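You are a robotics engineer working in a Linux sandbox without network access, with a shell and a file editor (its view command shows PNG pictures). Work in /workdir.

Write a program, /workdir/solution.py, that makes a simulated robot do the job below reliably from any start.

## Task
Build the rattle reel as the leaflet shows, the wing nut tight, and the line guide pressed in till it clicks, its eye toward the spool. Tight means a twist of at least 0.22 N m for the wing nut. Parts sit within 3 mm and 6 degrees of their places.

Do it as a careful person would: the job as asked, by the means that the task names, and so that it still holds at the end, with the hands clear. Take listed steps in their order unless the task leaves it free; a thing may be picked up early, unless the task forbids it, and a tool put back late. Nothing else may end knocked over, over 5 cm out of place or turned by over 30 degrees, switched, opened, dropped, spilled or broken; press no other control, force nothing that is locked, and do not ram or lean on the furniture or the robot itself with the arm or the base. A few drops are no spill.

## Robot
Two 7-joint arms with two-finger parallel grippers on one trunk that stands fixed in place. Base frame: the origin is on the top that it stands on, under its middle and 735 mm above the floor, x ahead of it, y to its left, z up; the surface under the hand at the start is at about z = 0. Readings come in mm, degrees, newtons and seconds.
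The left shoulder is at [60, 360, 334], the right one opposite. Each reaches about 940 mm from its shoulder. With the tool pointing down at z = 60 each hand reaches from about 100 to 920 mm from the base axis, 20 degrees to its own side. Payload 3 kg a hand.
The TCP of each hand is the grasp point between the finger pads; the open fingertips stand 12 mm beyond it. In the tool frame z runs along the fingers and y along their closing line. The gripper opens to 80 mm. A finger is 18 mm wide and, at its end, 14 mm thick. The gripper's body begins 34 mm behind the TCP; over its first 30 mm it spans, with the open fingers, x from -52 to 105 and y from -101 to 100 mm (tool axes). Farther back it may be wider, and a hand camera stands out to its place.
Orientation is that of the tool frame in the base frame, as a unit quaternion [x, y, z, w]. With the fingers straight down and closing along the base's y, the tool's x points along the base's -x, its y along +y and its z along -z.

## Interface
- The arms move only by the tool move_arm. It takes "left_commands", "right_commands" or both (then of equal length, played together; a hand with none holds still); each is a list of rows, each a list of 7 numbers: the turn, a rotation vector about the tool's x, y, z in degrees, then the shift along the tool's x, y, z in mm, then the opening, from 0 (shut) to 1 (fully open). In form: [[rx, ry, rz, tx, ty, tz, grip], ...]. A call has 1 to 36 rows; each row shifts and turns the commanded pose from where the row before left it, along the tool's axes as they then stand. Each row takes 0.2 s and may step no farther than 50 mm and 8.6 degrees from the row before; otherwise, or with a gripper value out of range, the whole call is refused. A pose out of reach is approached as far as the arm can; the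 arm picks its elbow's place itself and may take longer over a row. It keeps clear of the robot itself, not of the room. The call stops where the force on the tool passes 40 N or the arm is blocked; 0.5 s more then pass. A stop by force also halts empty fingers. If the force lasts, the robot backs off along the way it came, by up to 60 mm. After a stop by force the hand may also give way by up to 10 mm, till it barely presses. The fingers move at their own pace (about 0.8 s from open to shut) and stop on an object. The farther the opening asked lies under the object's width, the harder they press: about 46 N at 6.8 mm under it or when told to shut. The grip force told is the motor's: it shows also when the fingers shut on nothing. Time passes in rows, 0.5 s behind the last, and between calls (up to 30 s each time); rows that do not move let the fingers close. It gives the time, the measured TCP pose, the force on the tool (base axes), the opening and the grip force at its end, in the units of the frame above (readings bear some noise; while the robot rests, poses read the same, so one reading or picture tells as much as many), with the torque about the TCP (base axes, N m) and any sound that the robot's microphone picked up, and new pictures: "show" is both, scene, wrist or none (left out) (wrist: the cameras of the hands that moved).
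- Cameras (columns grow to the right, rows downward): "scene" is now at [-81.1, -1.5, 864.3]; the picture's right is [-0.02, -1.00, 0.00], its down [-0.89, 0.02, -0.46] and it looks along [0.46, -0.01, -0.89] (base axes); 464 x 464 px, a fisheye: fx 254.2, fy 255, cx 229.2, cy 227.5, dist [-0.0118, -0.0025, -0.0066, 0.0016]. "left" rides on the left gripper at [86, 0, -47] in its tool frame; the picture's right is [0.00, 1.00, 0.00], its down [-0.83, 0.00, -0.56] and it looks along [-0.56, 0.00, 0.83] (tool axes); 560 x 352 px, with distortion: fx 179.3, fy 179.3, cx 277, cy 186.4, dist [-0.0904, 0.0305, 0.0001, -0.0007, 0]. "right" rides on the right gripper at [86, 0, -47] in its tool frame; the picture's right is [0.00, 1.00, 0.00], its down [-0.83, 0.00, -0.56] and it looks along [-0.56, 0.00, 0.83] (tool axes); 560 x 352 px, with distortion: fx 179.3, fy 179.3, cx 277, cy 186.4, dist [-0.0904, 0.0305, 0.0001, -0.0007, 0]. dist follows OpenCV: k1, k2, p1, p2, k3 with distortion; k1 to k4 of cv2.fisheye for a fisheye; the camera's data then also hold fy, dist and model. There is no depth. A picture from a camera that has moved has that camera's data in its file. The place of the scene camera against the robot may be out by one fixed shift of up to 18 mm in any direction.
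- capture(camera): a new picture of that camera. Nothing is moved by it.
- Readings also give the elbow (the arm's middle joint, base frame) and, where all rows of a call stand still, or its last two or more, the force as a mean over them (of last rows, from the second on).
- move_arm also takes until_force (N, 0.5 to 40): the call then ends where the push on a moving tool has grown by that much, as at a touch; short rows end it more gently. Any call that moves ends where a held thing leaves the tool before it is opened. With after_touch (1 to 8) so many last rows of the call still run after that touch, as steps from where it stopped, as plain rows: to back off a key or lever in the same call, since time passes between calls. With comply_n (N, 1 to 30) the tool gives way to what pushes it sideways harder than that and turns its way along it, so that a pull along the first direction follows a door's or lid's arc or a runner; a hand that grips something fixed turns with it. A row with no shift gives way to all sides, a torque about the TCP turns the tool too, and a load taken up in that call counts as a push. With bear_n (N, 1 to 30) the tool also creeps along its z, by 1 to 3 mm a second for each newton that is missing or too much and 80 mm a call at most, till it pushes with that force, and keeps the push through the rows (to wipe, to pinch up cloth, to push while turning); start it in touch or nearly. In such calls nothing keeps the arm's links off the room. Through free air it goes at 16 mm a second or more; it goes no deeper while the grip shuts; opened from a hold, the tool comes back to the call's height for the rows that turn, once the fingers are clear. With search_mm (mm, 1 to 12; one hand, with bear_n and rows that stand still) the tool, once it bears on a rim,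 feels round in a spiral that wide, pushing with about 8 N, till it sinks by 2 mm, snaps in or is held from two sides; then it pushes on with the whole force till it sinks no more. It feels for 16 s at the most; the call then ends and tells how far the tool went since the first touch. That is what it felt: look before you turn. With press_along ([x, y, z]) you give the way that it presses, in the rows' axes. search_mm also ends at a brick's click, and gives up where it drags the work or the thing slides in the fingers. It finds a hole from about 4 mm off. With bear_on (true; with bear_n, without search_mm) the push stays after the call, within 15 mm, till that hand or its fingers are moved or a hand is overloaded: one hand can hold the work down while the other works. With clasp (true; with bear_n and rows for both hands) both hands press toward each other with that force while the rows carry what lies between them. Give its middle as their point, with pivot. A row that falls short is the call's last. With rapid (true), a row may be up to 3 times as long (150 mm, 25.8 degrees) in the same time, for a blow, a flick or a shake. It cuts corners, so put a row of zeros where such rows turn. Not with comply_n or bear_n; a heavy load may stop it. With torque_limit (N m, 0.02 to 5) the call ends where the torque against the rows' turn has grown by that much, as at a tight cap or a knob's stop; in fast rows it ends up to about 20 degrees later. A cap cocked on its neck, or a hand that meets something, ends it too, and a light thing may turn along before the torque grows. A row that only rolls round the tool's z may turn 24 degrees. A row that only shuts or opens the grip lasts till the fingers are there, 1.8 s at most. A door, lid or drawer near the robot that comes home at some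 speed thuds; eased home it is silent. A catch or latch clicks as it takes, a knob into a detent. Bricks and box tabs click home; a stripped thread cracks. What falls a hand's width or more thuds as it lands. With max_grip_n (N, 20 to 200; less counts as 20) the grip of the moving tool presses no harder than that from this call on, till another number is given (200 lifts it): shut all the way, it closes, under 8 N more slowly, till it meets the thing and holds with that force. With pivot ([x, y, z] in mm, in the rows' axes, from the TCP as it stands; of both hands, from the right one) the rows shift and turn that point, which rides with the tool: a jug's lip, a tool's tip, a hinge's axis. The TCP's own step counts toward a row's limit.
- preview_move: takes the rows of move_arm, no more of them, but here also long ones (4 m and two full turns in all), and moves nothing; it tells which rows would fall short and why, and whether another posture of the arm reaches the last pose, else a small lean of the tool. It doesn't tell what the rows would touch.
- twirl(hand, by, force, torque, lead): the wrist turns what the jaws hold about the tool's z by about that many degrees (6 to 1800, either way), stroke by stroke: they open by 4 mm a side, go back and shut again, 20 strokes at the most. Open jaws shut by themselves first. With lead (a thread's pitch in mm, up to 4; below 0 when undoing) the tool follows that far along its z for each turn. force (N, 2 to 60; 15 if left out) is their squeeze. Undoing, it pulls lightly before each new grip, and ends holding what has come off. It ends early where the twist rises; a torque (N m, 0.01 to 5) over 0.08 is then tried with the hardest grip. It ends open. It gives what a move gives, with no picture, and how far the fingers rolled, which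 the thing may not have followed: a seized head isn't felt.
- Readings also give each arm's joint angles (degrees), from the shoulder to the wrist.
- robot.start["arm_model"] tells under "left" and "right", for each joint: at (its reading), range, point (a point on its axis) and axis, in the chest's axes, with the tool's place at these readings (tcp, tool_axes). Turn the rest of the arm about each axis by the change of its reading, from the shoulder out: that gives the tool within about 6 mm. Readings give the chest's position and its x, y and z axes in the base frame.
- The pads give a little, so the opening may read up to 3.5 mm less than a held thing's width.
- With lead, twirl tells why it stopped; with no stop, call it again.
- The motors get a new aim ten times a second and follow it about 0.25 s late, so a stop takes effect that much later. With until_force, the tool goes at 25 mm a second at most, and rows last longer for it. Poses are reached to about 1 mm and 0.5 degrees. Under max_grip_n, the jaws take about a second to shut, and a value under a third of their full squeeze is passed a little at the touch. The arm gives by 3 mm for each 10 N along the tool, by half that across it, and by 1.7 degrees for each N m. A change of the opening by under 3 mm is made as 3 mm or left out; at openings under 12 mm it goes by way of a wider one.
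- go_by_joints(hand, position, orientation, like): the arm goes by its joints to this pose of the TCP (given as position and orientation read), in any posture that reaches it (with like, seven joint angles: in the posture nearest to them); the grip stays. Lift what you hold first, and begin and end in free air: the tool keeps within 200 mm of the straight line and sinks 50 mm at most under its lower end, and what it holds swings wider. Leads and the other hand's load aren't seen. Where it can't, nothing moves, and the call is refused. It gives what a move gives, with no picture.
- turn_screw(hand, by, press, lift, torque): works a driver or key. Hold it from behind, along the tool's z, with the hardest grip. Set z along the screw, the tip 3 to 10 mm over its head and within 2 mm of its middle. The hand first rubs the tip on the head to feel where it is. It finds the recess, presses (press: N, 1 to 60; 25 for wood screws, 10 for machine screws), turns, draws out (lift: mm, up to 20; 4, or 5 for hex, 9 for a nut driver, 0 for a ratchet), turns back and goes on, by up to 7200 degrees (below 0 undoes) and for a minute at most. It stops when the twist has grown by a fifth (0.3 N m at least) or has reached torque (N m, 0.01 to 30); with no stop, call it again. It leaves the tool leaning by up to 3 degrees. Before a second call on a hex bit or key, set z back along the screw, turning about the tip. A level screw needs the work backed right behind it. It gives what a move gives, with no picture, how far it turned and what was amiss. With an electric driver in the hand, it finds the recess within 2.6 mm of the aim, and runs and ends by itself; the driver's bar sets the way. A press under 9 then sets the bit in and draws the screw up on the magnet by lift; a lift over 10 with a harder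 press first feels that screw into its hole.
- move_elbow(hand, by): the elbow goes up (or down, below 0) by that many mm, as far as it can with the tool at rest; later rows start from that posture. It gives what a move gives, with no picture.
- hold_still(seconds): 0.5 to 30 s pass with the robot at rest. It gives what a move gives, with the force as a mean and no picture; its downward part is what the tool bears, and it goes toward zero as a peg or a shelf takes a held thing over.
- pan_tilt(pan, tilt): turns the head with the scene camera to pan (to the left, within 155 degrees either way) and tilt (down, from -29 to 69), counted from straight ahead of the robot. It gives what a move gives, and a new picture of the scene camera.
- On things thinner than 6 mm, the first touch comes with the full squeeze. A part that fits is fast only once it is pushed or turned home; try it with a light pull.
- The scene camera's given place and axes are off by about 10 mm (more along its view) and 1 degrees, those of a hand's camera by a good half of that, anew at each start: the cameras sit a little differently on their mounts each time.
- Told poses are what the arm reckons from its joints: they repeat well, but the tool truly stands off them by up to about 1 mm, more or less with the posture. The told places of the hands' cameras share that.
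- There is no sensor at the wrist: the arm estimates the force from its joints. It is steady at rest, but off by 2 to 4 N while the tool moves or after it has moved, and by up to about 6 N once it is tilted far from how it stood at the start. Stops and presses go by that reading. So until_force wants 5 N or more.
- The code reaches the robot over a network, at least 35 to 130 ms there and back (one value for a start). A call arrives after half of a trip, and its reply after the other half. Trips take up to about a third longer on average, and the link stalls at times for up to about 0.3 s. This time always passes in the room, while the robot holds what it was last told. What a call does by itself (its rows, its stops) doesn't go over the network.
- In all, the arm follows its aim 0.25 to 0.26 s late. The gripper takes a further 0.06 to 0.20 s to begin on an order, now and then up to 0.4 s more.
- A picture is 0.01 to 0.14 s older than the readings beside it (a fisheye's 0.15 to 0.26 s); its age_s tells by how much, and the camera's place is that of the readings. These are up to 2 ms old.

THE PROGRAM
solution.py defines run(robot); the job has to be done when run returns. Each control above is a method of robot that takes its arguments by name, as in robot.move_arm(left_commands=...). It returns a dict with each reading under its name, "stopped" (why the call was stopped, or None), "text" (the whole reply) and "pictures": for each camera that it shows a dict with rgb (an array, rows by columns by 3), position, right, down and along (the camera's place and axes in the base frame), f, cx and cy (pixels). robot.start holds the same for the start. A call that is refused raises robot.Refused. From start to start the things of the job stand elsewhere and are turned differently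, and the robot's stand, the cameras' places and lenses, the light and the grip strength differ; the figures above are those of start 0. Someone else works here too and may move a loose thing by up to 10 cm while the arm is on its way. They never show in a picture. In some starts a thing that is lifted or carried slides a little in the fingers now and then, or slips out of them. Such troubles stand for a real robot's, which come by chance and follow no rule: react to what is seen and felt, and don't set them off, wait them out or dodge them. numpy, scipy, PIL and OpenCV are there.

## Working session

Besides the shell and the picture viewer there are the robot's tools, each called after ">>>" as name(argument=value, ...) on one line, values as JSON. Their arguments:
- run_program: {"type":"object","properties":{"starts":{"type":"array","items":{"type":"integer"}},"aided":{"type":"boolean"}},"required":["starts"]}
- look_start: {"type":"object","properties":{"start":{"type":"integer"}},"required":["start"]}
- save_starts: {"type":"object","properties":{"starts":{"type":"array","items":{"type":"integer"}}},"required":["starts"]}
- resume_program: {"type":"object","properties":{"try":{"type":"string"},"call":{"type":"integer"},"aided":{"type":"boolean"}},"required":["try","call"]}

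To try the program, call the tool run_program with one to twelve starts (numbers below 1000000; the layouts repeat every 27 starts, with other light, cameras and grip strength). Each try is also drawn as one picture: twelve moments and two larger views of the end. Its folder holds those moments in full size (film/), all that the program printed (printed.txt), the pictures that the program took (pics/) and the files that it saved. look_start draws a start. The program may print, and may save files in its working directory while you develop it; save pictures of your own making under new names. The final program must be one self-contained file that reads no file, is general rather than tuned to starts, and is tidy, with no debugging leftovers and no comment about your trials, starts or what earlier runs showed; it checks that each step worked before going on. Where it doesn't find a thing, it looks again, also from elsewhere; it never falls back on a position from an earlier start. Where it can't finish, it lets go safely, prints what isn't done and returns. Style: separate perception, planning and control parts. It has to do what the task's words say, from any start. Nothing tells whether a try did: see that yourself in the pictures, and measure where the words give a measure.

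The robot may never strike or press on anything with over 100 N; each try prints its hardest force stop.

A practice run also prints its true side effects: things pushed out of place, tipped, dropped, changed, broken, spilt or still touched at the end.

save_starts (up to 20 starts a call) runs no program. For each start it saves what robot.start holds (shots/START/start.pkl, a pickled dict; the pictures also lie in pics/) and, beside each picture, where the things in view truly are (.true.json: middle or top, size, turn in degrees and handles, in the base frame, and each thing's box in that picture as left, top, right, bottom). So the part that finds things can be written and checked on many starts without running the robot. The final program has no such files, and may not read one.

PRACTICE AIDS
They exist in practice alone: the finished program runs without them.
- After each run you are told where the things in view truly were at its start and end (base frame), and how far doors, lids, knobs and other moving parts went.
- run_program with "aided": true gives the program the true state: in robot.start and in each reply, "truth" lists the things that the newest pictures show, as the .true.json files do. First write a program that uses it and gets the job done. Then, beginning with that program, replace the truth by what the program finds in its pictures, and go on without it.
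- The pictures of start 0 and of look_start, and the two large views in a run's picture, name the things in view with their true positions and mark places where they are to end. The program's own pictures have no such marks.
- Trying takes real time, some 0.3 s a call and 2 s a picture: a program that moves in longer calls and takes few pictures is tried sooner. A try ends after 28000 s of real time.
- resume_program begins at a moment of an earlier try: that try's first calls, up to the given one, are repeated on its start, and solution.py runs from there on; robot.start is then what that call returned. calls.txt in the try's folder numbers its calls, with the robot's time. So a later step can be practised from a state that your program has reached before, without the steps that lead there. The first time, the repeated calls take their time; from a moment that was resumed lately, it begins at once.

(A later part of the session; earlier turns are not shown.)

```bash
cd /workdir && cat src/d_detect.py
```

```text
# ======================================================================================
# Perception: the board, the cameras' mounts and the parts
# ======================================================================================

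FOUND, SURE = 0.3, 0.6
# A rung has the colour of its rack, and so agrees less with its picture.
FAINTNESS = {"rung": 0.6}


def top_view(view, frame, half, step, z):
    """The picture laid flat on level z of the frame: (colours, which cells are in view)."""
    xs, ys = np.meshgrid(np.arange(-half[0], half[0] + 1, step), np.arange(-half[1], half[1] + 1, step))
    pixels, inside = view.project(frame(np.c_[xs.ravel(), ys.ravel(), np.full(xs.size, z)]))
    return view.colours(pixels).reshape(*xs.shape, 3), inside.reshape(xs.shape)


def find_board(view):
    """The blue parts board in the head's picture, to about 2 cm, or None."""
    step, middle = 5.0, np.array([350.0, 0.0, 0.0])
    xs, ys = np.meshgrid(np.arange(-310, 311, step), np.arange(-170, 171, step))
    on_board = (np.abs(xs) < BOARD_HALF[0]) & (np.abs(ys) < BOARD_HALF[1])
    cells = np.c_[xs.ravel(), ys.ravel(), np.full(xs.size, BOARD_TOP + 3)]
    wood = (BOARD.distance(cells) < 1) | (BRACKET.distance(BRACKET_ON_BOARD.local(cells)) < 1)
    pattern = np.where(on_board & ~wood.reshape(xs.shape), 1.0, -1.0).astype(np.float32)
    best = (-1.0, None)
    for yaw in range(0, 180, 2):
        frame = upright(middle, yaw)
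        colours, inside = top_view(view, frame, (750, 750), step, BOARD_TOP)
        blueness = np.log((colours[:, :, 2].clip(0) + 8) / (colours[:, :, 0].clip(0) + 8))
        blue = (np.clip(blueness / 0.15, 0, 1) * inside).astype(np.float32)
        for flip in (0, 180):
            scores = cv2.matchTemplate(blue, pattern[::-1, ::-1] if flip else pattern, cv2.TM_CCORR)
            _, score, _, corner = cv2.minMaxLoc(scores / (pattern > 0).sum())
            if score > best[0]:
                best = (score, upright(frame([corner[0] * step - 440, corner[1] * step - 580, 0]), yaw + flip))
    return best[1] if best[0] > 0.35 else None


def seat_camera_on_fingers(views):
    """A first, rough correction of a hand camera's place from where it sees the fingers."""
    view = views[0]
    for reach, step, blur in ((16, 1.6, 2.0), (2, 0.5, 1.0)):
        shifts = grid(reach, step, np.eye(3))
        score = sum(scan([v], Body(finger_marks(v.opening), v.tool), shifts @ v.pose.R.T, blur=blur,
                         on_gripper=True) for v in views)
        view.mount.error = view.mount.error @ Pose(-shifts[score.argmax()])


def calibrate(views, board, bracket):
    """Fixes a hand camera's mount and the places of board and bracket; gives the share matched."""
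    seat_camera_on_fingers(views)
    for view in views:
        seen = board.at(board.pose)
        for reach, step, blur in ((51, 3.0, 2.5), (4, 1.0, 1.0)):
            shifts = grid(reach, step)
            score = scan([view], seen, shifts, blur=blur)
            score += scan([view], bracket.at(seen.pose @ BRACKET_ON_BOARD), shifts, blur=blur)
            seen.pose = seen.pose.shifted(shifts[score.argmax()])
        view.drift = board.pose.p - seen.pose.p
    offset = np.median([view.drift for view in views], axis=0)
    board.pose = board.pose.shifted(-offset)
    for view in views:
        view.drift = np.zeros(3)
    loose = (5, 5, 2, 0, 0, 2)
    fit(views, [(board, loose)], reaches=(9, 7, 6, 5, 4, 3), mount=(3, 3, 3, 1, 1, 1), drift=0.1)
    bracket.pose = board.pose @ BRACKET_ON_BOARD
    return fit(views, [(board, loose), (bracket, loose)], reaches=(3, 2.5, 2, 1.5, 1.5),
               mount=(3, 3, 3, 1, 1, 1), drift=0.2)


def locate_leaflet(views, scene):
    shifts = grid(48, 3.0, scene.board.pose.R.T[:2])
    tries = [scene.leaflet.at(scene.leaflet.pose.turned(turn(EZ, yaw))) for yaw in range(-6, 7)]
    scores = np.array([scan(views, body, shifts, [scene.board], blur=1.5) for body in tries])
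    best, shift = np.unravel_index(scores.argmax(), scores.shape)
    if scores.max() > 0.4:
        scene.leaflet.pose = tries[best].pose.shifted(shifts[shift])
        fit(views, [(scene.leaflet, (5, 5, 0, 1, 0, 2), scene.leaflet.pose)], [scene.board])


def learn_board_colour(views, scene):
    points = scene.board.pose(grid(130, 13, (2 * EX, EY)) + (BOARD_TOP + 1) * EZ)
    tones = [view.colours(view.project(points[view.sees(points, scene.solids())])[0], view.tones) for view in views]
    views[0].mount.board_colour = np.median(np.vstack(tones), axis=0)


def overlap(views, body, others):
    """How well the body's outline and the patch of its colour cover each other, 0 to 1."""
    common = either = 0.0
    for view in views:
        pixels, inside = view.project(body.pose(body.shape.corners))
        if inside.mean() > 0.5:
            low, high = pixels.min(0), pixels.max(0)
            ticks = [np.linspace(a - 0.3 * (b - a), b + 0.3 * (b - a), 40) for a, b in zip(low, high)]
            pixels = np.stack(np.meshgrid(*ticks), -1).reshape(-1, 2)
            rays, depth = view.rays(pixels), np.linalg.norm(body.middle - view.eye)
            depths = np.minimum(depth, (body.lowest + 3 - view.eye[2]) / np.minimum(rays[:, 2], -1e-3))
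            seen = view.sees(view.eye + rays * depths[:, None], others, 1.0)
            covered = body.hides(view.eye, view.eye + 2 * depth * rays[seen])
            like = view.colours(pixels[seen], view.likeness(body.name))[:, 0].clip(0, 1)
            common += (like * covered).sum()
            either += np.maximum(like, covered).sum() + 0.1 * (~seen).sum()
    return common / max(either, 100.0)


def settle(views, body, others, sigmas, reach=0.0):
    """Lays the body on its picture from up to reach mm off; gives how well it agrees there, 0 to 1."""
    if reach:
        shifts = grid(reach, reach / 5)
        body.pose = body.pose.shifted(shifts[scan(views, body, shifts, others).argmax()])
    share = fit(views, [(body, sigmas, Pose(body.middle))], others, reaches=(4, 3, 2, 1.5))
    return float(np.sqrt(share * overlap(views, body, others)))


def colour_peaks(views, name, scene, frame, half, most):
    """Places within the area round the frame where the part's colour stands on the table in all views."""
    step, shape = 3.0, SHAPES[name]
    xs, ys = np.meshgrid(np.arange(-half[0], half[0] + 1, step), np.arange(-half[1], half[1] + 1, step))
    points = frame(np.c_[xs.ravel(), ys.ravel(), np.zeros(xs.size)])
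    size = np.ptp(shape.corners, axis=0)
    points[:, 2] = scene.ground(points) + min(size.min() / 2, 8.0)
    total, count = np.zeros(xs.size), np.zeros(xs.size)
    for view in views:
        seen = view.sees(points, scene.solids(), 1.0)
        seen[seen] = view.sees(points[seen], [scene.stand, scene.leaflet, Body(MASTS, Pose())], 6.0)
        total[seen] += view.colours(view.project(points[seen])[0], view.likeness(name))[:, 0]
        count += seen
    colour = (total / (count + 0.3)).reshape(xs.shape)
    blur = np.median(size) / 4 / step
    merit = cv2.GaussianBlur(colour, (0, 0), blur) - cv2.GaussianBlur(colour, (0, 0), 4 * blur)
    peaks = np.flatnonzero((merit >= cv2.dilate(merit, np.ones((int(4 * blur) | 3,) * 2))) & (merit > 0.1))
    return points[peaks[np.argsort(-merit.ravel()[peaks])][:most]]


def stances(name, place, scene):
    """The ways in which the part may rest with its middle over the place: lists of poses, with sigmas."""
    shape = SHAPES[name]
    foot = shape.corners[shape.corners[:, 2] < 1.5] * [1, 1, 0]
    level = np.median(scene.ground(place + 0.4 * foot))
    slope = np.linalg.lstsq(np.c_[foot[:, :2], np.ones(len(foot))], scene.ground(place + foot), rcond=None)[0]
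    place = np.array([*place[:2], level])
    spins = [turn(EZ, yaw) for yaw in range(0, PERIODS.get(name, 1), 6 if "half" in name else 12)]
    yield [resting(shape, place, R) for R in spins], (3, 3, 0.5, 0.7, 0.7, 6)
    if "half" in name and 0.03 < np.hypot(*slope[:2]) < 0.4:
        tipped = turn_between(EZ, unit([-slope[0], -slope[1], 1]))
        yield [Pose([*resting(shape, place, tipped).p[:2], slope[2] + 1], tipped @ R) for R in spins], (4, 4, 3, 5, 5, 6)
    if name == "wing nut":
        yield [resting(shape, place, turn(EZ, yaw) @ turn(EY, 20)) for yaw in range(0, 360, 15)], (3, 3, 2, 8, 8, 8)
    for tilt in LYING.get(name, [])[:1]:
        yield [resting(shape, place, turn(EZ, yaw) @ turn(EX, tilt)) for yaw in range(0, 360, 15)], (3, 3, 0.5, 1, 1, 10)


def recognise(views, name, place, scene):
    """The likeliest pose of such a part at about this place: (agreement, body)."""
    others, found = scene.solids(), []
    middle = np.array([*place[:2], scene.ground(place[None])[0] + 10])
    views = sorted((view for view in views if view.sees(middle[None], others)[0]),
                   key=lambda view: np.linalg.norm(view.eye - middle))[:3]
    shifts = grid(*((12, 2.0) if "half" in name else (6, 1.2)))
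    for poses, sigmas in stances(name, place, scene):
        bodies = [Body(SHAPES[name], pose, name) for pose in poses]
        scores = np.array([scan(views, body, shifts, others, most=150) for body in bodies])
        for k in np.argsort(-scores.max(1))[:3]:
            bodies[k].pose = bodies[k].pose.shifted(shifts[scores[k].argmax()])
            found.append((settle(views, bodies[k], others, sigmas), bodies[k]))
    return max(found, key=lambda item: item[0])


def refit_held(view, held, grip, others):
    """Finds how a part sits in the fingers now; gives the share of its edges that matched."""
    def pinch(body):
        across = view.tool.R[:, 1]
        return Pose(body.pose(grip.pinch), np.c_[unit(np.cross(across, -body.pose.axis)), across, -body.pose.axis])

    def refit(body):
        spin = 2.0 * (body.name in PERIODS)
        return fit([view], [(body, (0.5, 0.3, 1.0, 0.5, 2.0, spin), pinch(body))], others), body

    if "half" in held.name:
        turned = [held.at(held.pose @ Pose(R=turn(EZ, yaw))) for yaw in range(-20, 21, 2)]
        held.pose = max(turned, key=lambda body: scan([view], body, np.zeros((1, 3)), others, most=600)[0]).pose
    frame = pinch(held)
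    share, best = refit(held.at(held.pose))
    if share < SURE:
        shifts = grid(10, 1.0, (0.5 * frame.R[:, 0], frame.R[:, 2]))
        tries = [held.at(held.pose.turned(turn(frame.R[:, 1], tip), frame.p)) for tip in range(-42, 43, 3)]
        scores = np.array([scan([view], body, shifts, others) for body in tries])
        for k in np.argsort(-scores.max(1))[:3]:
            other_share, other = refit(tries[k].at(tries[k].pose.shifted(shifts[scores[k].argmax()])))
            if other_share > share + 0.08:
                share, best = other_share, other
    held.pose = best.pose
    return share


class Scene:
    """What the robot knows to stand on the table."""

    AREA = (400, 300)

    def __init__(self, board_pose):
        self.board = Body(BOARD, board_pose, "board")
        self.bracket = Body(BRACKET, board_pose @ BRACKET_ON_BOARD, "bracket")
        self.leaflet = Body(LEAFLET, board_pose @ LEAFLET_BEHIND_BOARD, "leaflet")
        self.stand = Body(STAND, Pose(), "stand")
        self.loose, self.built, self.empty_spots = [], [], []

    @property
    def axle(self):
        return self.bracket.pose([*AXLE_AT, 0])

    def solids(self, without=None):
        fixed = [self.board, self.bracket, self.leaflet, self.stand]
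        return [body for body in fixed + self.loose + self.built if body is not without]

    def ground(self, points):
        """The height of the broad, level top that lies under each point."""
        heights = np.zeros(len(points))
        for body in [self.board, self.bracket, *(b for b in self.built if "half" in b.name)]:
            for frame, *size in body.shape.boxes + body.shape.cylinders:
                q = np.abs((body.pose @ frame).local(points))[:, :2]
                if len(size) == 2:
                    on = (np.hypot(*q.T) < size[0]) & (size[0] > 20)
                else:
                    on = (q < size[0][:2]).all(1) & (size[0][:2].min() > 10)
                heights[on] = np.maximum(heights[on], body.pose(frame.p)[2] + np.atleast_1d(size[-1])[-1])
        return heights

    def register(self, view, focus, held):
        """Shifts the view till the fixed things, above all near the focus, lie on their pictures."""
        fixed = [(body, np.zeros(6)) for body in (self.board, self.bracket)]
        fit([view], fixed, self.solids() + held, reaches=(3, 2, 1.5, 1.5), drift=0.5, focus=focus)

    def fitted(self, name):
        return next(body for body in [self.bracket, *self.built] if body.name == name)

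    def refit_spool(self, views, held=(), focus=None):
        """Follows the red half, which has some play and can turn on its bushing, with all that it carries."""
        red = self.fitted("red half")
        rungs = [body for body in self.built if body.name == "rung"]
        spool = Body(spool_shape(11, 44, BELL_PINS, [red.pose.local(rung.pose.p)[:2] for rung in rungs]), red.pose)
        others = [body for body in self.solids(red) if body not in rungs]
        fit(views, [(spool, (0.3, 0.3, 0.2, 0, 0, 3))], [*others, *held], focus=focus)
        change = spool.pose @ red.pose.inverse()
        for body in self.built[self.built.index(red):]:
            body.pose = change @ body.pose

    def stance_of(self, views, rung):
        """A fitted rung as the views show it: upright, or leaning in its hole."""
        others, pivot = self.solids(rung), rung.pose([0, 0, 4])
        tries = [rung.at(rung.pose)] + [rung.at(rung.pose.turned(turn(toward(way), lean), pivot))
                                        for lean in (8, 13) for way in range(0, 360, 15)]
        scores = np.array([scan(views, body, grid(1, 1), others).max() for body in tries])
        tries = [tries[k] for k in {0, *np.argsort(-scores)[:2]}]
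        shares = [fit(views, [(body, (0.5, 0.5, 0.5, 2, 2, 0), Pose(pivot))], others) for body in tries]
        self.shares = shares
        return max(zip(shares, tries), key=lambda item: item[0] - 0.1 * (item[1].pose.tilt > 5))

    def search(self, views, name, count=1, near=None, reach=130, least=FOUND):
        """Looks for loose parts of this name, anywhere or near a place, and takes them into the scene."""
        frame, half = (self.board.pose, self.AREA) if near is None else (Pose(near), (reach, reach))
        found = [recognise(views, name, place, self) for place in colour_peaks(views, name, self, frame, half, count + 3)]
        taken = []
        for agreement, body in sorted(found, key=lambda item: -item[0]):
            doubted = any(np.linalg.norm(body.middle - spot) < 10 for spot in self.empty_spots)
            apart = all(np.linalg.norm(body.middle - other.middle) > 12 for other in taken)
            if agreement > (SURE if doubted else least) and apart and len(taken) < count:
                taken.append(body)
        self.loose += taken
        return taken

    def confirm(self, view, part):
        """Refits a loose part to a near view, or looks for it round about; tells whether it is still there."""
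        spin = 4 if part.name in PERIODS or part.pose.tilt > 45 else 0
        tip = 2.0 if 3 < part.pose.tilt < 45 else 0.2
        tries = {reach: part.at(part.pose) for reach in (0.0, 4.0)}
        scores = {reach: settle([view], body, self.solids(part), (3, 3, tip / 2, tip, tip, spin), reach)
                  for reach, body in tries.items()}
        reach = max(scores, key=lambda reach: scores[reach] - 0.015 * reach)
        self.agreement = agreement = scores[reach] / FAINTNESS.get(part.name, 1.0)
        if agreement < SURE:
            self.loose.remove(part)
            if self.search([view], part.name, near=part.middle, least=max(FOUND, agreement + 0.1)) or agreement < FOUND:
                self.empty_spots.append(part.middle)
                return False
            self.loose.append(part)
        part.pose = tries[reach].pose
        return True

    def shows(self, view, part):
        """Whether the view shows the fitted part in its place."""
        seen, others = part.at(part.pose), self.solids(part)
        self.count = len(visible_edges(view, part, others)[0])
        self.seen = seen
        self.share = share = fit([view], [(seen, (0.5, 0.5, 1.0, 1, 1, 3 * (part.name in PERIODS)))], others)
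        return self.count > 20 and share > 0.5 and np.linalg.norm(seen.middle - part.middle) < 3.0

    def hanging(self, views, part):
        """The part where it hangs over its place, if the views show it there."""
        shifts = np.outer(np.arange(4.0, 100.0), EZ)
        seen = part.at(part.pose.shifted(shifts[scan(views, part, shifts, self.solids(part)).argmax()]))
        agreement = settle(views, seen, self.solids(part), (1, 1, 2, 3, 3, 3 * (part.name in PERIODS)))
        return seen if agreement > SURE and seen.middle[2] > part.middle[2] + 3.0 else None
```

```bash
cd /workdir && cat src/c_vision.py; cat dev/x_e.py dev/x_dbg.py dev/rec.py dev/resume.py dev/build.sh dev/_resume.py
```

```text
# ======================================================================================
# Perception: cameras and edge fitting
# ======================================================================================

class Mount:
    """How a camera truly sits on its mount, against its told place (in the camera's axes)."""

    def __init__(self):
        self.error = Pose()
        self.board_colour = np.zeros(3)


class View:
    """One picture with the place that it was taken from."""

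    def __init__(self, picture, mount, tool=None, opening=80.0):
        self.rgb = np.ascontiguousarray(picture["rgb"][:, :, :3])
        self.image = cv2.GaussianBlur(self.rgb.astype(np.float32), (0, 0), 0.6)
        self.focal = np.array([picture["f"], picture.get("fy", picture["f"])], float)
        self.centre = np.array([picture["cx"], picture["cy"]], float)
        self.dist = np.r_[picture.get("dist", []), np.zeros(5)][:5]
        self.fisheye = picture.get("model") == "fisheye"
        axes = np.array([picture["right"], picture["down"], picture["along"]], float).T
        self.told = Pose(picture["position"], Rotation.from_matrix(axes).as_matrix())
        self.mount, self.tool, self.opening = mount, None, opening
        if tool is not None:
            self.tool = Pose(tool.p, self.told.R @ CAMERA_IN_TOOL.R.T)
            self.told = self.tool @ CAMERA_IN_TOOL
        self.drift = np.zeros(3)
        self.fields = {}

    @property
    def pose(self):
        return (self.told @ self.mount.error).shifted(self.drift)

    @property
    def eye(self):
        return self.pose.p

    def gripper(self):
        return [] if self.tool is None else [Body(gripper_shape(self.opening), self.tool.shifted(self.drift))]

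    def project(self, points):
        """Pixels of the points, and which of them fall inside the picture."""
        q = self.pose.local(points)
        k = self.dist
        if self.fisheye:
            side = np.maximum(np.hypot(q[:, 0], q[:, 1]), 1e-9)
            a = np.arctan2(side, q[:, 2])
            scale = a * (1 + k[0] * a ** 2 + k[1] * a ** 4 + k[2] * a ** 6 + k[3] * a ** 8) / side
            flat, ahead = q[:, :2] * scale[:, None], a < 1.05
        else:
            x, y = (q[:, :2] / np.maximum(q[:, 2:], 1e-3)).T
            r2 = x * x + y * y
            scale = 1 + k[0] * r2 + k[1] * r2 ** 2 + k[4] * r2 ** 3
            flat = np.c_[x * scale + 2 * k[2] * x * y + k[3] * (r2 + 2 * x * x),
                         y * scale + k[2] * (r2 + 2 * y * y) + 2 * k[3] * x * y]
            ahead = (q[:, 2] > 5) & (r2 < 3.5)
        pixels = np.clip(flat * self.focal + self.centre, -1e4, 1e4)
        size = np.array(self.rgb.shape[1::-1])
        return pixels, ahead & (pixels > 4).all(1) & (pixels < size - 5).all(1)

    def rays(self, pixels):
        K = np.array([[self.focal[0], 0, self.centre[0]], [0, self.focal[1], self.centre[1]], [0, 0, 1]])
        pixels = np.array(pixels, float).reshape(-1, 1, 2)
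        if self.fisheye:
            flat = cv2.fisheye.undistortPoints(pixels, K, self.dist[:4])
        else:
            flat = cv2.undistortPointsIter(pixels, K, self.dist, None, None, (3, 40, 1e-8))
        return unit(np.c_[flat[:, 0], np.ones(len(flat))]) @ self.pose.R.T

    def on_level(self, pixels, z):
        rays = self.rays(pixels)
        return self.eye + rays * ((z - self.eye[2]) / np.minimum(rays[:, 2], -1e-3))[:, None]

    def colours(self, pixels, image=None):
        """The picture's colours at an array of pixels of any shape."""
        image = self.image if image is None else image
        flat = np.asarray(pixels, np.float32).reshape(-1, 2)
        padded = np.resize(flat, (-(-len(flat) // 1000) * 1000, 2)).reshape(-1, 1000, 2)
        if not len(flat):
            return np.zeros((*np.shape(pixels)[:-1], image[0, 0].size))
        values = cv2.remap(image, padded, None, cv2.INTER_CUBIC, borderMode=cv2.BORDER_REPLICATE)
        return values.reshape(len(padded) * 1000, -1)[:len(flat)].reshape(*np.shape(pixels)[:-1], -1)

    def tones(self):
        red, green, blue = np.log(self.image + 6).transpose(2, 0, 1)
        return np.dstack([red - green, blue - green, green])

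    def likeness(self, name):
        """Per pixel, 0 to 1: how much more it has this thing's colour than the board's or the table's."""
        def fitness(kind):
            usual, shading = COLOURS[kind]
            spread = np.diag([0.04, 0.045, 0.16]) ** 2 + np.outer(shading, shading)
            gap = self.tones - self.mount.board_colour - usual
            return np.exp(-0.5 * (gap @ np.linalg.inv(spread) * gap).sum(2))

        if name not in self.fields:
            own = fitness(name)
            share = (own / (own + fitness("board") + fitness("table") + 0.003)).astype(np.float32)
            self.fields[name] = cv2.medianBlur(share, 5)
        return self.fields[name]

    def sees(self, points, others=(), grow=0.5):
        seen = self.project(points)[1]
        for other in [*others, *self.gripper()]:
            seen[seen] = ~other.hides(self.eye, points[seen], grow)
        return seen


def visible_edges(view, body, others=(), on_gripper=False):
    """Points of the body's edges in view, with their pixels, normals in the picture and darkness."""
    points, tangents, dark = body.shape.edges(body.pose.local(view.eye))
    points, tangents = body.pose(points), tangents @ body.pose.R.T
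    lifted = points + 1.2 * unit(view.eye - points)
    seen = ~body.hides(view.eye, lifted, -0.3)
    seen &= view.project(points)[1] if on_gripper else view.sees(lifted, [b for b in others if b is not body], 0.8)
    points, tangents, dark = points[seen], tangents[seen], dark[seen]
    pixels = view.project(points)[0]
    along = unit(view.project(points + 0.1 * tangents)[0] - pixels)
    return points, pixels, np.c_[-along[:, 1], along[:, 0]], dark


def edge_strength(view, pixels, normals, dark, reach):
    """Contrast across each edge point at offsets along its normal: (offsets, strengths)."""
    offsets = np.arange(-reach - 1.0, reach + 1.01, 0.5)
    along = np.c_[normals[:, 1], -normals[:, 0]]
    across = pixels[:, None] + offsets[:, None] * normals[:, None]
    profile = sum(view.colours(across + side * along[:, None]) for side in (-0.8, 0.0, 0.8)) / 3
    slope = profile[:, 2:] - profile[:, :-2]
    strength = np.linalg.norm(slope, axis=2)
    return offsets[1:-1], np.where(dark[:, None] * slope.sum(2) < 0, 0.0, strength)


def match_edges(view, pixels, normals, dark, reach):
    """For each edge point: how far off along its normal the picture's edge lies, and a weight."""
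    offsets, strength = edge_strength(view, pixels, normals, dark, reach)
    before, here, after = strength[:, :-2], strength[:, 1:-1], strength[:, 2:]
    nearness = np.exp(-0.5 * (offsets[1:-1] / (0.6 * reach)) ** 2)
    merit = np.where((here > before) & (here >= after), np.sqrt(here) * nearness, 0.0)
    rows, best = np.arange(len(pixels)), merit.argmax(1)
    a, b, c = before[rows, best], here[rows, best], after[rows, best]
    offset = offsets[1:-1][best] + 0.25 * (a - c) / np.minimum(a - 2 * b + c, -1e-6)
    found = merit[rows, best] > 0
    return np.where(found, offset, 0.0), found * np.clip((b - 3.0) / 12.0, 0, 1)


def fit(views, free, others=(), reaches=(4, 3, 2, 1.5, 1.5), mount=None, drift=0.0, focus=None):
    """Moves bodies till their edges lie on those of the pictures; gives the share that matched.

    free lists (body, sigmas) or (body, sigmas, frame): how far the body may shift along (mm) and
    turn about (degrees) the frame's axes. With mount, those are the same for the cameras' mounts,
    which the fingers then help to fix; drift is how far each view may stand off its told place.
    Edges near the focus count most.
    """
    mounts = list({id(v.mount): v.mount for v in views}.values()) if mount is not None else []
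    to_radians = np.array([1, 1, 1, *[np.pi / 180] * 3])
    sigmas = np.concatenate([np.array(f[1]) * to_radians for f in free] +
                            [np.array(mount) * to_radians for _ in mounts] + [np.full(3 * len(views), drift)])
    frames = [f[2] if len(f) > 2 else Pose(f[0].pose.p) for f in free]
    bodies = [f[0] for f in free]
    first_view = 6 * (len(free) + len(mounts))
    total = np.zeros(len(sigmas))
    share = 0.0
    for reach in reaches:
        rows, misses, weights = [], [], []
        for v, view in enumerate(views):
            items = list(enumerate(bodies))
            if mounts and view.tool is not None:
                items.append((None, Body(finger_marks(view.opening), view.tool.shifted(view.drift))))
            for b, body in items:
                points, pixels, normals, dark = visible_edges(view, body, [*bodies, *others], b is None)
                if not len(points):
                    continue
                miss, weight = match_edges(view, pixels, normals, dark, reach)
                if focus is not None:
                    weight = weight / (1 + (np.linalg.norm(points - focus, axis=1) / 70) ** 2)
                g = np.stack([((view.project(points + 0.05 * e)[0] - pixels) * normals).sum(1) / 0.05
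                              for e in np.eye(3)], 1)
                J = np.zeros((len(points), len(sigmas)))
                if b is not None:
                    J[:, 6 * b:6 * b + 6] = np.c_[g @ frames[b].R, np.cross(points - frames[b].p, g) @ frames[b].R]
                    J[:, first_view + 3 * v:first_view + 3 * v + 3] = -g
                if mounts:
                    m, cam = 6 * (len(free) + mounts.index(view.mount)), view.pose
                    J[:, m:m + 6] = -np.c_[g @ cam.R, np.cross(points - cam.p, g) @ cam.R]
                rows.append(J * sigmas)
                misses.append(miss)
                weights.append(weight)
        if not rows:
            return 0.0
        J, miss, weight = np.vstack(rows), np.concatenate(misses), np.concatenate(weights)
        step = np.zeros(len(sigmas))
        for scale in (0.7 * reach, 0.5 * reach, 0.35 * reach, 0.3 * reach):
            w = weight / (1 + ((miss - J @ step) / scale) ** 2) ** 2 / 0.7 ** 2
            step = np.linalg.solve(J.T @ (J * w[:, None]) + np.eye(len(step)), J.T @ (w * miss) - total)
        share = float(np.mean(weight * (np.abs(miss - J @ step) < 0.7)))
        total += step
        step = step * sigmas
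        for b, body in enumerate(bodies):
            shift, spin = frames[b].R @ step[6 * b:6 * b + 3], frames[b].R @ step[6 * b + 3:6 * b + 6]
            body.pose = body.pose.turned(Rotation.from_rotvec(spin).as_matrix(), frames[b].p).shifted(shift)
            frames[b] = frames[b].shifted(shift)
        for k, m in enumerate(mounts):
            d = step[6 * (len(free) + k):][:6]
            m.error = m.error @ Pose(d[:3], Rotation.from_rotvec(d[3:]).as_matrix())
        for v, view in enumerate(views):
            view.drift = view.drift + step[first_view + 3 * v:][:3]
    return share


def edge_field(view, blur):
    """Per pixel, the doubled direction of the edge there; its length nears 1 on a clear edge."""
    if blur not in view.fields:
        gx = cv2.Sobel(view.image, cv2.CV_32F, 1, 0, scale=0.25)
        gy = cv2.Sobel(view.image, cv2.CV_32F, 0, 1, scale=0.25)
        xx, yy, xy = (gx * gx).sum(2), (gy * gy).sum(2), (gx * gy).sum(2)
        field = np.dstack([xx - yy, 2 * xy]) / (xx + yy + 12.0 ** 2)[:, :, None]
        view.fields[blur] = cv2.GaussianBlur(field, (0, 0), blur)
    return view.fields[blur]


def scan(views, body, shifts, others=(), blur=1.0, most=250, on_gripper=False):
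    """How well the body's edges agree with the pictures (-1 to 1) at each of the shifts."""
    score, count = np.zeros(len(shifts)), 0
    for view in views:
        points, _, normals, _ = visible_edges(view, body, others, on_gripper)
        keep = slice(None, None, len(points) // most + 1)
        points, (nx, ny) = points[keep], normals[keep].T
        if len(points):
            pixels = view.project((points + shifts[:, None]).reshape(-1, 3))[0]
            size = np.array(view.rgb.shape[1::-1])
            col, row = np.clip(np.rint(pixels), 0, size - 1).astype(int).T
            field = edge_field(view, blur)[row, col].reshape(len(shifts), -1, 2)
            score += field[:, :, 0] @ (nx * nx - ny * ny) + field[:, :, 1] @ (2 * nx * ny)
            count += len(points)
    return score / max(count, 20)


def grid(reach, step, axes=(EX, EY)):
    ticks = np.arange(-round(reach / step), round(reach / step) + 1) * step
    return np.array(list(itertools.product(ticks, repeat=len(axes)))) @ np.array(axes)
def screw(self, arm, place, rim):
    print('short', arm.lower(place, (rim,), rim - 7), arm.pose.p - place.p, arm.force, arm.joints[6])
    for stroke in range(26):
        by = min(270 if stroke == 0 else 180, arm.room_to_roll(arm.joints[6])[1]); t0 = twist_of(arm.pose.R); n = int(by / 15)
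        arm.send([[0, 0, by / n, 0, 0, 0, 0]] * n, bear_n=5, torque_limit=0.25)
        print(stroke, round(by), round((t0 - twist_of(arm.pose.R)) % 360), arm.pose.p - place.p, arm.force, (100 * arm.torque).round(), arm.joints[6], arm.width, arm.reply["stopped"])
        if stroke in (0, 5) or arm.reply['stopped']: log(arm.reply['text'])
        if arm.reply["stopped"]: break
        arm.aim = Pose([*place.p[:2], arm.pose.p[2]], tool_down(twist_of(arm.pose.R)))
        arm.set_opening(50)
        if stroke < 2: arm.look(); print([(t['centre'], t['yaw'], t['tilt']) for t in self.robot.truth if t['name'] == 'wing nut'])
        arm.move([arm.aim @ Pose(R=turn(EZ, -k)) for k in (90, 180)], swing=23)
        arm.set_opening(0)
    arm.aim = arm.pose
    return True
def experiment(B):
    Builder.screw = screw; B.build(STEPS[14])


# ---- development driver
import traceback, base64, zlib
np.set_printoptions(precision=1, suppress=True, linewidth=170)
VIEWS = []; LOG = open('log.txt', 'w'); _print = print
def log(*a): _print(*a, file=LOG, flush=True)
def print(*a): _print(*a); log(*a)
def truth_near(robot, name, p):
    c = [t for t in (robot.truth or []) if NAMES.get(t['name']) == name and np.linalg.norm(np.array(t['centre']) - p) < 25]
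    return min(c, key=lambda t: np.linalg.norm(np.array(t['centre']) - p)) if c else None
def hook(cls, name, after=None, before=None):
    f = getattr(cls, name)
    def g(self, *a, **k):
        b = before(self, *a, **k) if before else None
        r = f(self, *a, **k)
        if after: after(self, r, b, *a, **k)
        return r
    setattr(cls, name, g)
def _look(arm, v, b): VIEWS.append((v, pack(v, hand=arm.hand, n=arm.robot.n, truth=arm.robot.truth, held=None if arm.held is None else (arm.held.name, arm.held.pose.p, arm.held.pose.R))))
def _flush():
    for i, x in enumerate(VIEWS):
        if isinstance(x, tuple): x[1]['drift'] = x[0].drift; x[1]['mount'] = (x[0].mount.error.p, x[0].mount.error.R); x[1]['board_colour'] = x[0].mount.board_colour; VIEWS[i] = x[1]
hook(Arm, 'look', _look)
def _fetch(B, T, p0, C, headroom):
    if T is None: log(' no transfer'); return
    arm = B.arms[T.hand]; part = C.part
    log(' take%s %s c%.1f lean %d hd %.0f>%.0f fall %.0f agr %.2f moved' % ('' if headroom != 40 else ' ASIDE tilt %.0f>%.0f' % (part.pose.tilt, T.seat.tilt), T.hand[0], T.cost, np.degrees(np.arcsin(-arm.pose.R[2, 0])), twist_of(arm.pose.R), twist_of((T.seat @ T.grip.pose).R), T.fall, B.scene.agreement), part.pose.p - p0, 'w %.1f/%.0f' % (arm.width, T.grip.width))
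hook(Builder, 'fetch', _fetch, lambda B, C, *a: C.part.pose.p)
def _align(B, place, h0, arm, step, seat):
    log(' held %.2f d' % B.held_share, arm.held.pose(arm.grip.pinch) - h0(arm.grip.pinch), Rotation.from_matrix(arm.held.pose.R @ h0.R.T).as_rotvec(degrees=True), 'off', arm.offset, ('yaw %.1f' % B.scene.fitted('red half').pose.yaw if step.carrier != 'bracket' else ''))
hook(Builder, 'align', _align, lambda B, arm, *a: arm.held.pose)
def _lower(arm, short, b, place, rims=(), end=0):
    if arm.reply['stopped']: log('  touch', 'holding' if arm.held else 'empty', arm.pose.p - place.p, 'F', arm.force)
hook(Arm, 'lower', _lower)
def _shows(sc, r, b, view, part):
    t = truth_near(ROBOT, part.name, part.middle)
    log(' seen %s %.2f n%d' % (r, sc.share, sc.count), sc.seen.pose.p - part.pose.p, 'true', t and (np.array(t['centre']) - part.middle, t['yaw'], t['tilt']))
hook(Scene, 'shows', _shows)
def _search(sc, r, b, views, name, *a, **k): log(' search', name, len(views), [(x.middle.round(), round(x.pose.tilt)) for x in r])
hook(Scene, 'search', _search)
hook(Arm, 'unwind', lambda arm, r, b, g: print('  UNWIND', arm.hand, r))
def state(B):
    P = lambda q: (q.p, q.R)
    return dict(fixed=[P(b.pose) for b in (B.scene.board, B.scene.bracket, B.scene.leaflet)], loose=[(b.name, P(b.pose)) for b in B.scene.loose], built=[(b.name, P(b.pose)) for b in B.scene.built],
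                arms={h: (P(a.mount.error), a.mount.board_colour, a.offset, a.parked, a.opening) for h, a in B.arms.items()}, model={k: MODEL[k] for k in ('arm_model', 'chest position', 'chest axes')})
def restore(robot, S):
    robot.start = {**robot.start, **S['model']}
    B = Builder.__new__(Builder); B.robot = robot; B.scene = sc = Scene(Pose(*S['fixed'][0])); sc.bracket.pose = Pose(*S['fixed'][1]); sc.leaflet.pose = Pose(*S['fixed'][2])
    sc.loose, sc.built = ([Body(SHAPES[n], Pose(*p), n) for n, p in S[k]] for k in ('loose', 'built'))
    B.rig = Rig(robot, sc); B.arms = B.rig.arms; B.last_seen = {}
    for h, (e, c, o, pk, op) in S['arms'].items():
        a = B.arms[h]; a.mount.error = Pose(*e); a.mount.board_colour = c; a.correct(o); a.parked = pk; a.opening = op
    return B
def run(robot):
    global MODEL, ROBOT
    ROBOT = robot = Rec(robot); states = {}; first = 0
    try:
        if 'RESUME' in globals():
            first, S = pickle.loads(zlib.decompress(base64.b64decode(RESUME))); B = restore(robot, S); MODEL = robot.start; robot.n = BASE
            if 'experiment' in globals(): experiment(B); first = 99; k = 98
        else:
            MODEL = robot.start; B = Builder(robot); B.survey()
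        for k, step in list(enumerate(STEPS))[first:globals().get('LAST', 99)]:
            _flush(); states[k] = (robot.n, state(B))
            log(k, step.name, 'call', robot.n, 't %.0f' % robot.last['time'], 'short', robot.short)
            B.build(step)
        states[k + 1] = (robot.n, state(B)); print('END call', robot.n, 't %.0f' % robot.last['time'], 'short', robot.short)
    except Exception:
        print('FAIL at', k if states else '', traceback.format_exc()[-120:].replace('\n', ' ')); log(traceback.format_exc()); log(robot.last['text'][:500])
    _flush(); pickle.dump(dict(views=VIEWS, states=states, previews=robot.previews), open('data.pkl', 'wb'))


# ---- development recorder
import pickle, time as _time
NAMES = {"spool spacer": "spacer", "spool bushing": "bushing", "red spool half": "red half", "cream spool half": "cream half", "reel bell": "bell", "spool rung": "rung", "drag washer": "washer", "wing nut": "wing nut", "line guide": "guide"}
class Rec:
    def __init__(s, robot):
        s._r = robot; s.start = robot.start; s.Refused = robot.Refused; s.n = 0; s.truth = robot.start.get("truth"); s.last = robot.start; s.spent = {}; s.previews = []; s.short = 0
    def __getattr__(s, name):
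        f = getattr(s._r, name)
        def call(*a, **k):
            t = _time.time(); r = f(*a, **k); s.n += 1
            key = name + ('+pic' if r.get('pictures') else ''); c = s.spent.setdefault(key, [0, 0.]); c[0] += 1; c[1] += _time.time() - t
            if r.get("truth"): s.truth = r["truth"]
            if name == 'preview_move':
                h = list(k)[0][:-9]; s.previews.append((h, s.last[h + '_position'], s.last[h + '_orientation'], s.last[h + '_joint angles'], list(k.values())[0], r['text'])); s.short += 'fall short' in r['text']
            elif 'time' in r:
                s.last = r
                if 'out of reach' in r['text']: print('  REACH', s.n, r['text'][:200].replace('\n', ' | '))
            return r
        return call
def pack(view, **k):
    return dict(jpg=cv2.imencode('.png', view.rgb)[1], focal=view.focal, centre=view.centre, dist=view.dist, tool=(view.tool.p, view.tool.R), opening=view.opening, **k)
import pickle,sys,glob,zlib,base64,os
r=glob.glob('/workdir/runs/'+sys.argv[1]+'*')[0]; k=int(sys.argv[2])
n,S=pickle.load(open(r+'/data.pkl','rb'))['states'][k]
open('/workdir/dev/_resume.py','w').write('RESUME=%r\nBASE=%d\n'%(base64.b64encode(zlib.compress(pickle.dumps((k,S)))),n))
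os.system('/workdir/dev/build.sh dev/rec.py dev/x_dbg.py dev/_resume.py '+' '.join(sys.argv[3:]))
print(os.path.basename(r),'call',n)
#!/bin/bash
# build.sh [extra files]: concatenates the sources into solution.py
cd /workdir; cat src/*.py "$@" > solution.py; python3 -m py_compile solution.py && wc -l solution.py
RESUME=b'eJzNl3lUFEcexweHQ5SHCRpE1yh4PcQLL55B2GoZs42MC6hBBxFxGBpmxrnomeFeH0YO0VFCbDXGI66gUSNeQfFAuw0Y13N1VUDjqqAPEIIQIz7fi8f2dFfPwOgc7Ns/tv6YqV/96vjUt+pX1ZXrvOmyN49JQs+/Ef4Gl2RZBpZExNNZb5VeqcmclCBR49gkpV6hk4lxXJxJGDwScEyiVml1uF6iIzYSBhemJmFwUyWxVTYSQl4+IXBKJAqJBYS/0EnIzyekrgaXJF2mBjM26ZM8kyhaw3r5BqcQIjIyMuIdnZgfIU9HJBYJfHyCCp3uv9Uio/xOCVPvJ1E8mAjaLXWR9jWOIu1nGkPILyCkXkWC8MP3ftm2Z0cTKHkluLa5tAlw7aBNHoV+ns3UCYzj0F2+P1I+M47P4vLgK5FvUpHofW+mbbglpUrPu1VJx49D7PHtufP7O/8DTeDqk7gLA7aYOaBNcn5rZO+Y1GGXb8Lcwc030rORPX6NDfu1Aof1A1VxBedqmoBI+MynIqsJoOJjc+bXfEV6pOhnzclpIosWxYvGVDeB0ragE1cGlJCjJ+h2+/h5klGK5qrati1gvvzzo9VvOD7M4KJQq7UYs6tcUvSyJMwGM6JdJ8muzUKcPb78MvZQJmSealfT/+2aFxCGvukyVYqvSq+zATveLa726A4ceXlzz/joU3+h3nbIOiq2TLALqy4MTfX5op0cUfaCL029S9Zub71WUraXjCk/k1gtuwvc/p115vbSdlIoeaWeWrkR9F27KXngsX3klUqV+yqlN5C3igalv+wwwdISJ+plCh0jsatWI5ZguA3srNFZPnNf40jbrFrvO/+UU9cf8ZdVbAJ2sfdN/eHbI/0fkXMI79rKw20kpxq0wffQb03dNz32La2xW6JeK6Vl7gVrSqfT5HuXP3eUFYRBNo4B2uR+6HeYtS+OJflKxYpkG7Bfqw+0/MzTIqL28+eFr+VUdujFUcEi+7BTQqhj8dPPAywk8cH+4x0mAcWsDQKh3+q2tYR1TsQUChugOXkzdcnjcMRFHscfOU5JRTGgQrugY0tDEvPC6oFrS0e/vdvbTUBvmxmbFEG/NVBvC1BpoXXGASM3fBSbjSPyqJs5dzRSarGDjG5uWXP8T9WDYP7tmwPz2k1iAtYGDa6s3xoj0gvGgH0zZ2yK1yFlnkMutC1ZQcU6yFjZFrTtzAyKbI07K+p/zrzgDawN/oB+a4zz3ltwXG8zjHxGVfx4YoEWqVlV/LP/nGRKw4CidkFrWBDQBcE4gKcQ/BX0WwNdZinmMeuMXq83i7YNT0V+zcvwjfKSUriDjFpRblC6+DFICHdtK0t7amKJZG0yHfqtMWp6wbgufP36H65qkJWdB/6EX1ZQWgcZMyBDkgVjDGTMsMNY0AtGz6pdn9YdwpFnohdVqgo1pXeQMZw9ZUgNPHW4sblTaRz0W2P8pheMgx6fzXjeqEMuxfSXhDcpqTQHGXOgTpiFjksc1PFgLxi/2XxR0DhdjwS21qeMmSSj0h1krG4VlKcQj8nhd8HODVFmxk9YmzwN/dYYKcvg7ifBMbGyt5fP4Z2PP/70YIxd3OnwclnxX14+tZa4rulirbRXHyBTXuUOVo5ZahdVAC/z/RYfGtxlLrC47C2T5aWOGZzFuFJLGJ8+zgosWUf4W4feXXj0wnflz8mny7pqeb95IWkBeTm7FwyzCz13xR9bS+hBi0P2uIZ89QmZ0ZY+czk/H2zPeuo8bNmLc5m7Frpupf0n9Qvdi4R54ImrX5+1/Hxy4d8v1cQL88iI47W7Aux87Q+gX1TTzS8q6cAPvac83hxyOoffzg01NG+wRg3nOvuqfG3OyssgrGZ+xL+86oHXoXezyb4tpLFVEYoguYycOvrth8tSpDZlCx90avTkhcMRQ+DIzosBEnC9/46IJ6szgT3ZFHXbiRZ62svDPooZiaWQjz4rOl1ZrwJy/vadi5akgLEtylVdtP9EaEvO95mLQFi8+90nj1TkkAnNi0vmLSKDH17377Atm3yWE49H61LgRp092bU1dCy/2I4uPM1gr4IZzSQv5H7B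8WQK3CA9V49UNDC6rEGRL3hQF73BRalOwhTMznKn91iC2WQ3mjHXR8x8saPIbNH8tvzhJ1EkqHipf9dPxSh55ydjrhpFFk/UlNb1C0UBZfzTlKFIdKAxl0q38kMPDcpqoD/+cbEqhXlfGXujktjVQRGYwZhSEQVLYQazXhfx4cFSzG5dCuFKk5d3K5X7wtJ42ANNqVHLVDqOEonkxkiDHXBBijnilrxMNiYUwQNhPfzPTAnrXnFrmjGhiJrrRiNgSlh3LudGxsJusKVX6XTNIfdqH8ZAqSnz2AwS9TvbufE8yZBpuTlyyOYM2dltEqAx6OPpzq1CFLRGpSXUlx/sOUfy9uTV2RGjglFw5bfZvnHUUJRsXx/1cFbSEtja2DjCQLeWlYdVX+pAQWKd1ud1dDjburlZsU6waRUKHkWHe3e6bkDBL9FHnmcfewdb99s7j+6fbq28UDuzIBYFAUGNbcMEE1k3NFAyGGYAR47RD0wF/YZnZlnEJszA10k0BFSHnapJHSrMgxXP4K5TqxUJ4gzMpBCnBwoWuFQ5laomW2CYSk31gru5SY6SKzXri+m5o4kONHkKHefMtgzZQsdQaR1Kzdp5kg65ESjZ2MAEEYqIK43/4Sh5q46tg0Snw8qhcAJyGdvP/3GUyXEzoimGKNsh9mE3NR9ufgofDqMgtTvRwGlskFC62K10+hZFtE+6BYnuCOw81wm6lRu7RaAddyYkolYtgmMvnwZDTJ5tniEHbM6AHgH24Ltzaf+o+AwFvw7Bxt+qFlsE2D2PuaeXzQAouCphIoyut+SZZMRad7b1Q7+J6VOKL6CgrSv2xxs5+SjQIpFl+87HsO6nhpX+o/tnoOT9vzoFf13qQvdntPkobN2H6Z1u/XZpyc3IEJQc2n1nD+V2bMB7W1eex86QCy55Ady+H5AldCsjHyZfY1bFFFTkwv0BgTFTxT2HNpWagooMcJBMrzd4SqSYVuerUWtlOplaxcR87nvLgOgesKcx/e3K1O8e9OZg5kbouSwBFkdOT7eNNaf5CohJ/wHokgw3'
BASE=399
```

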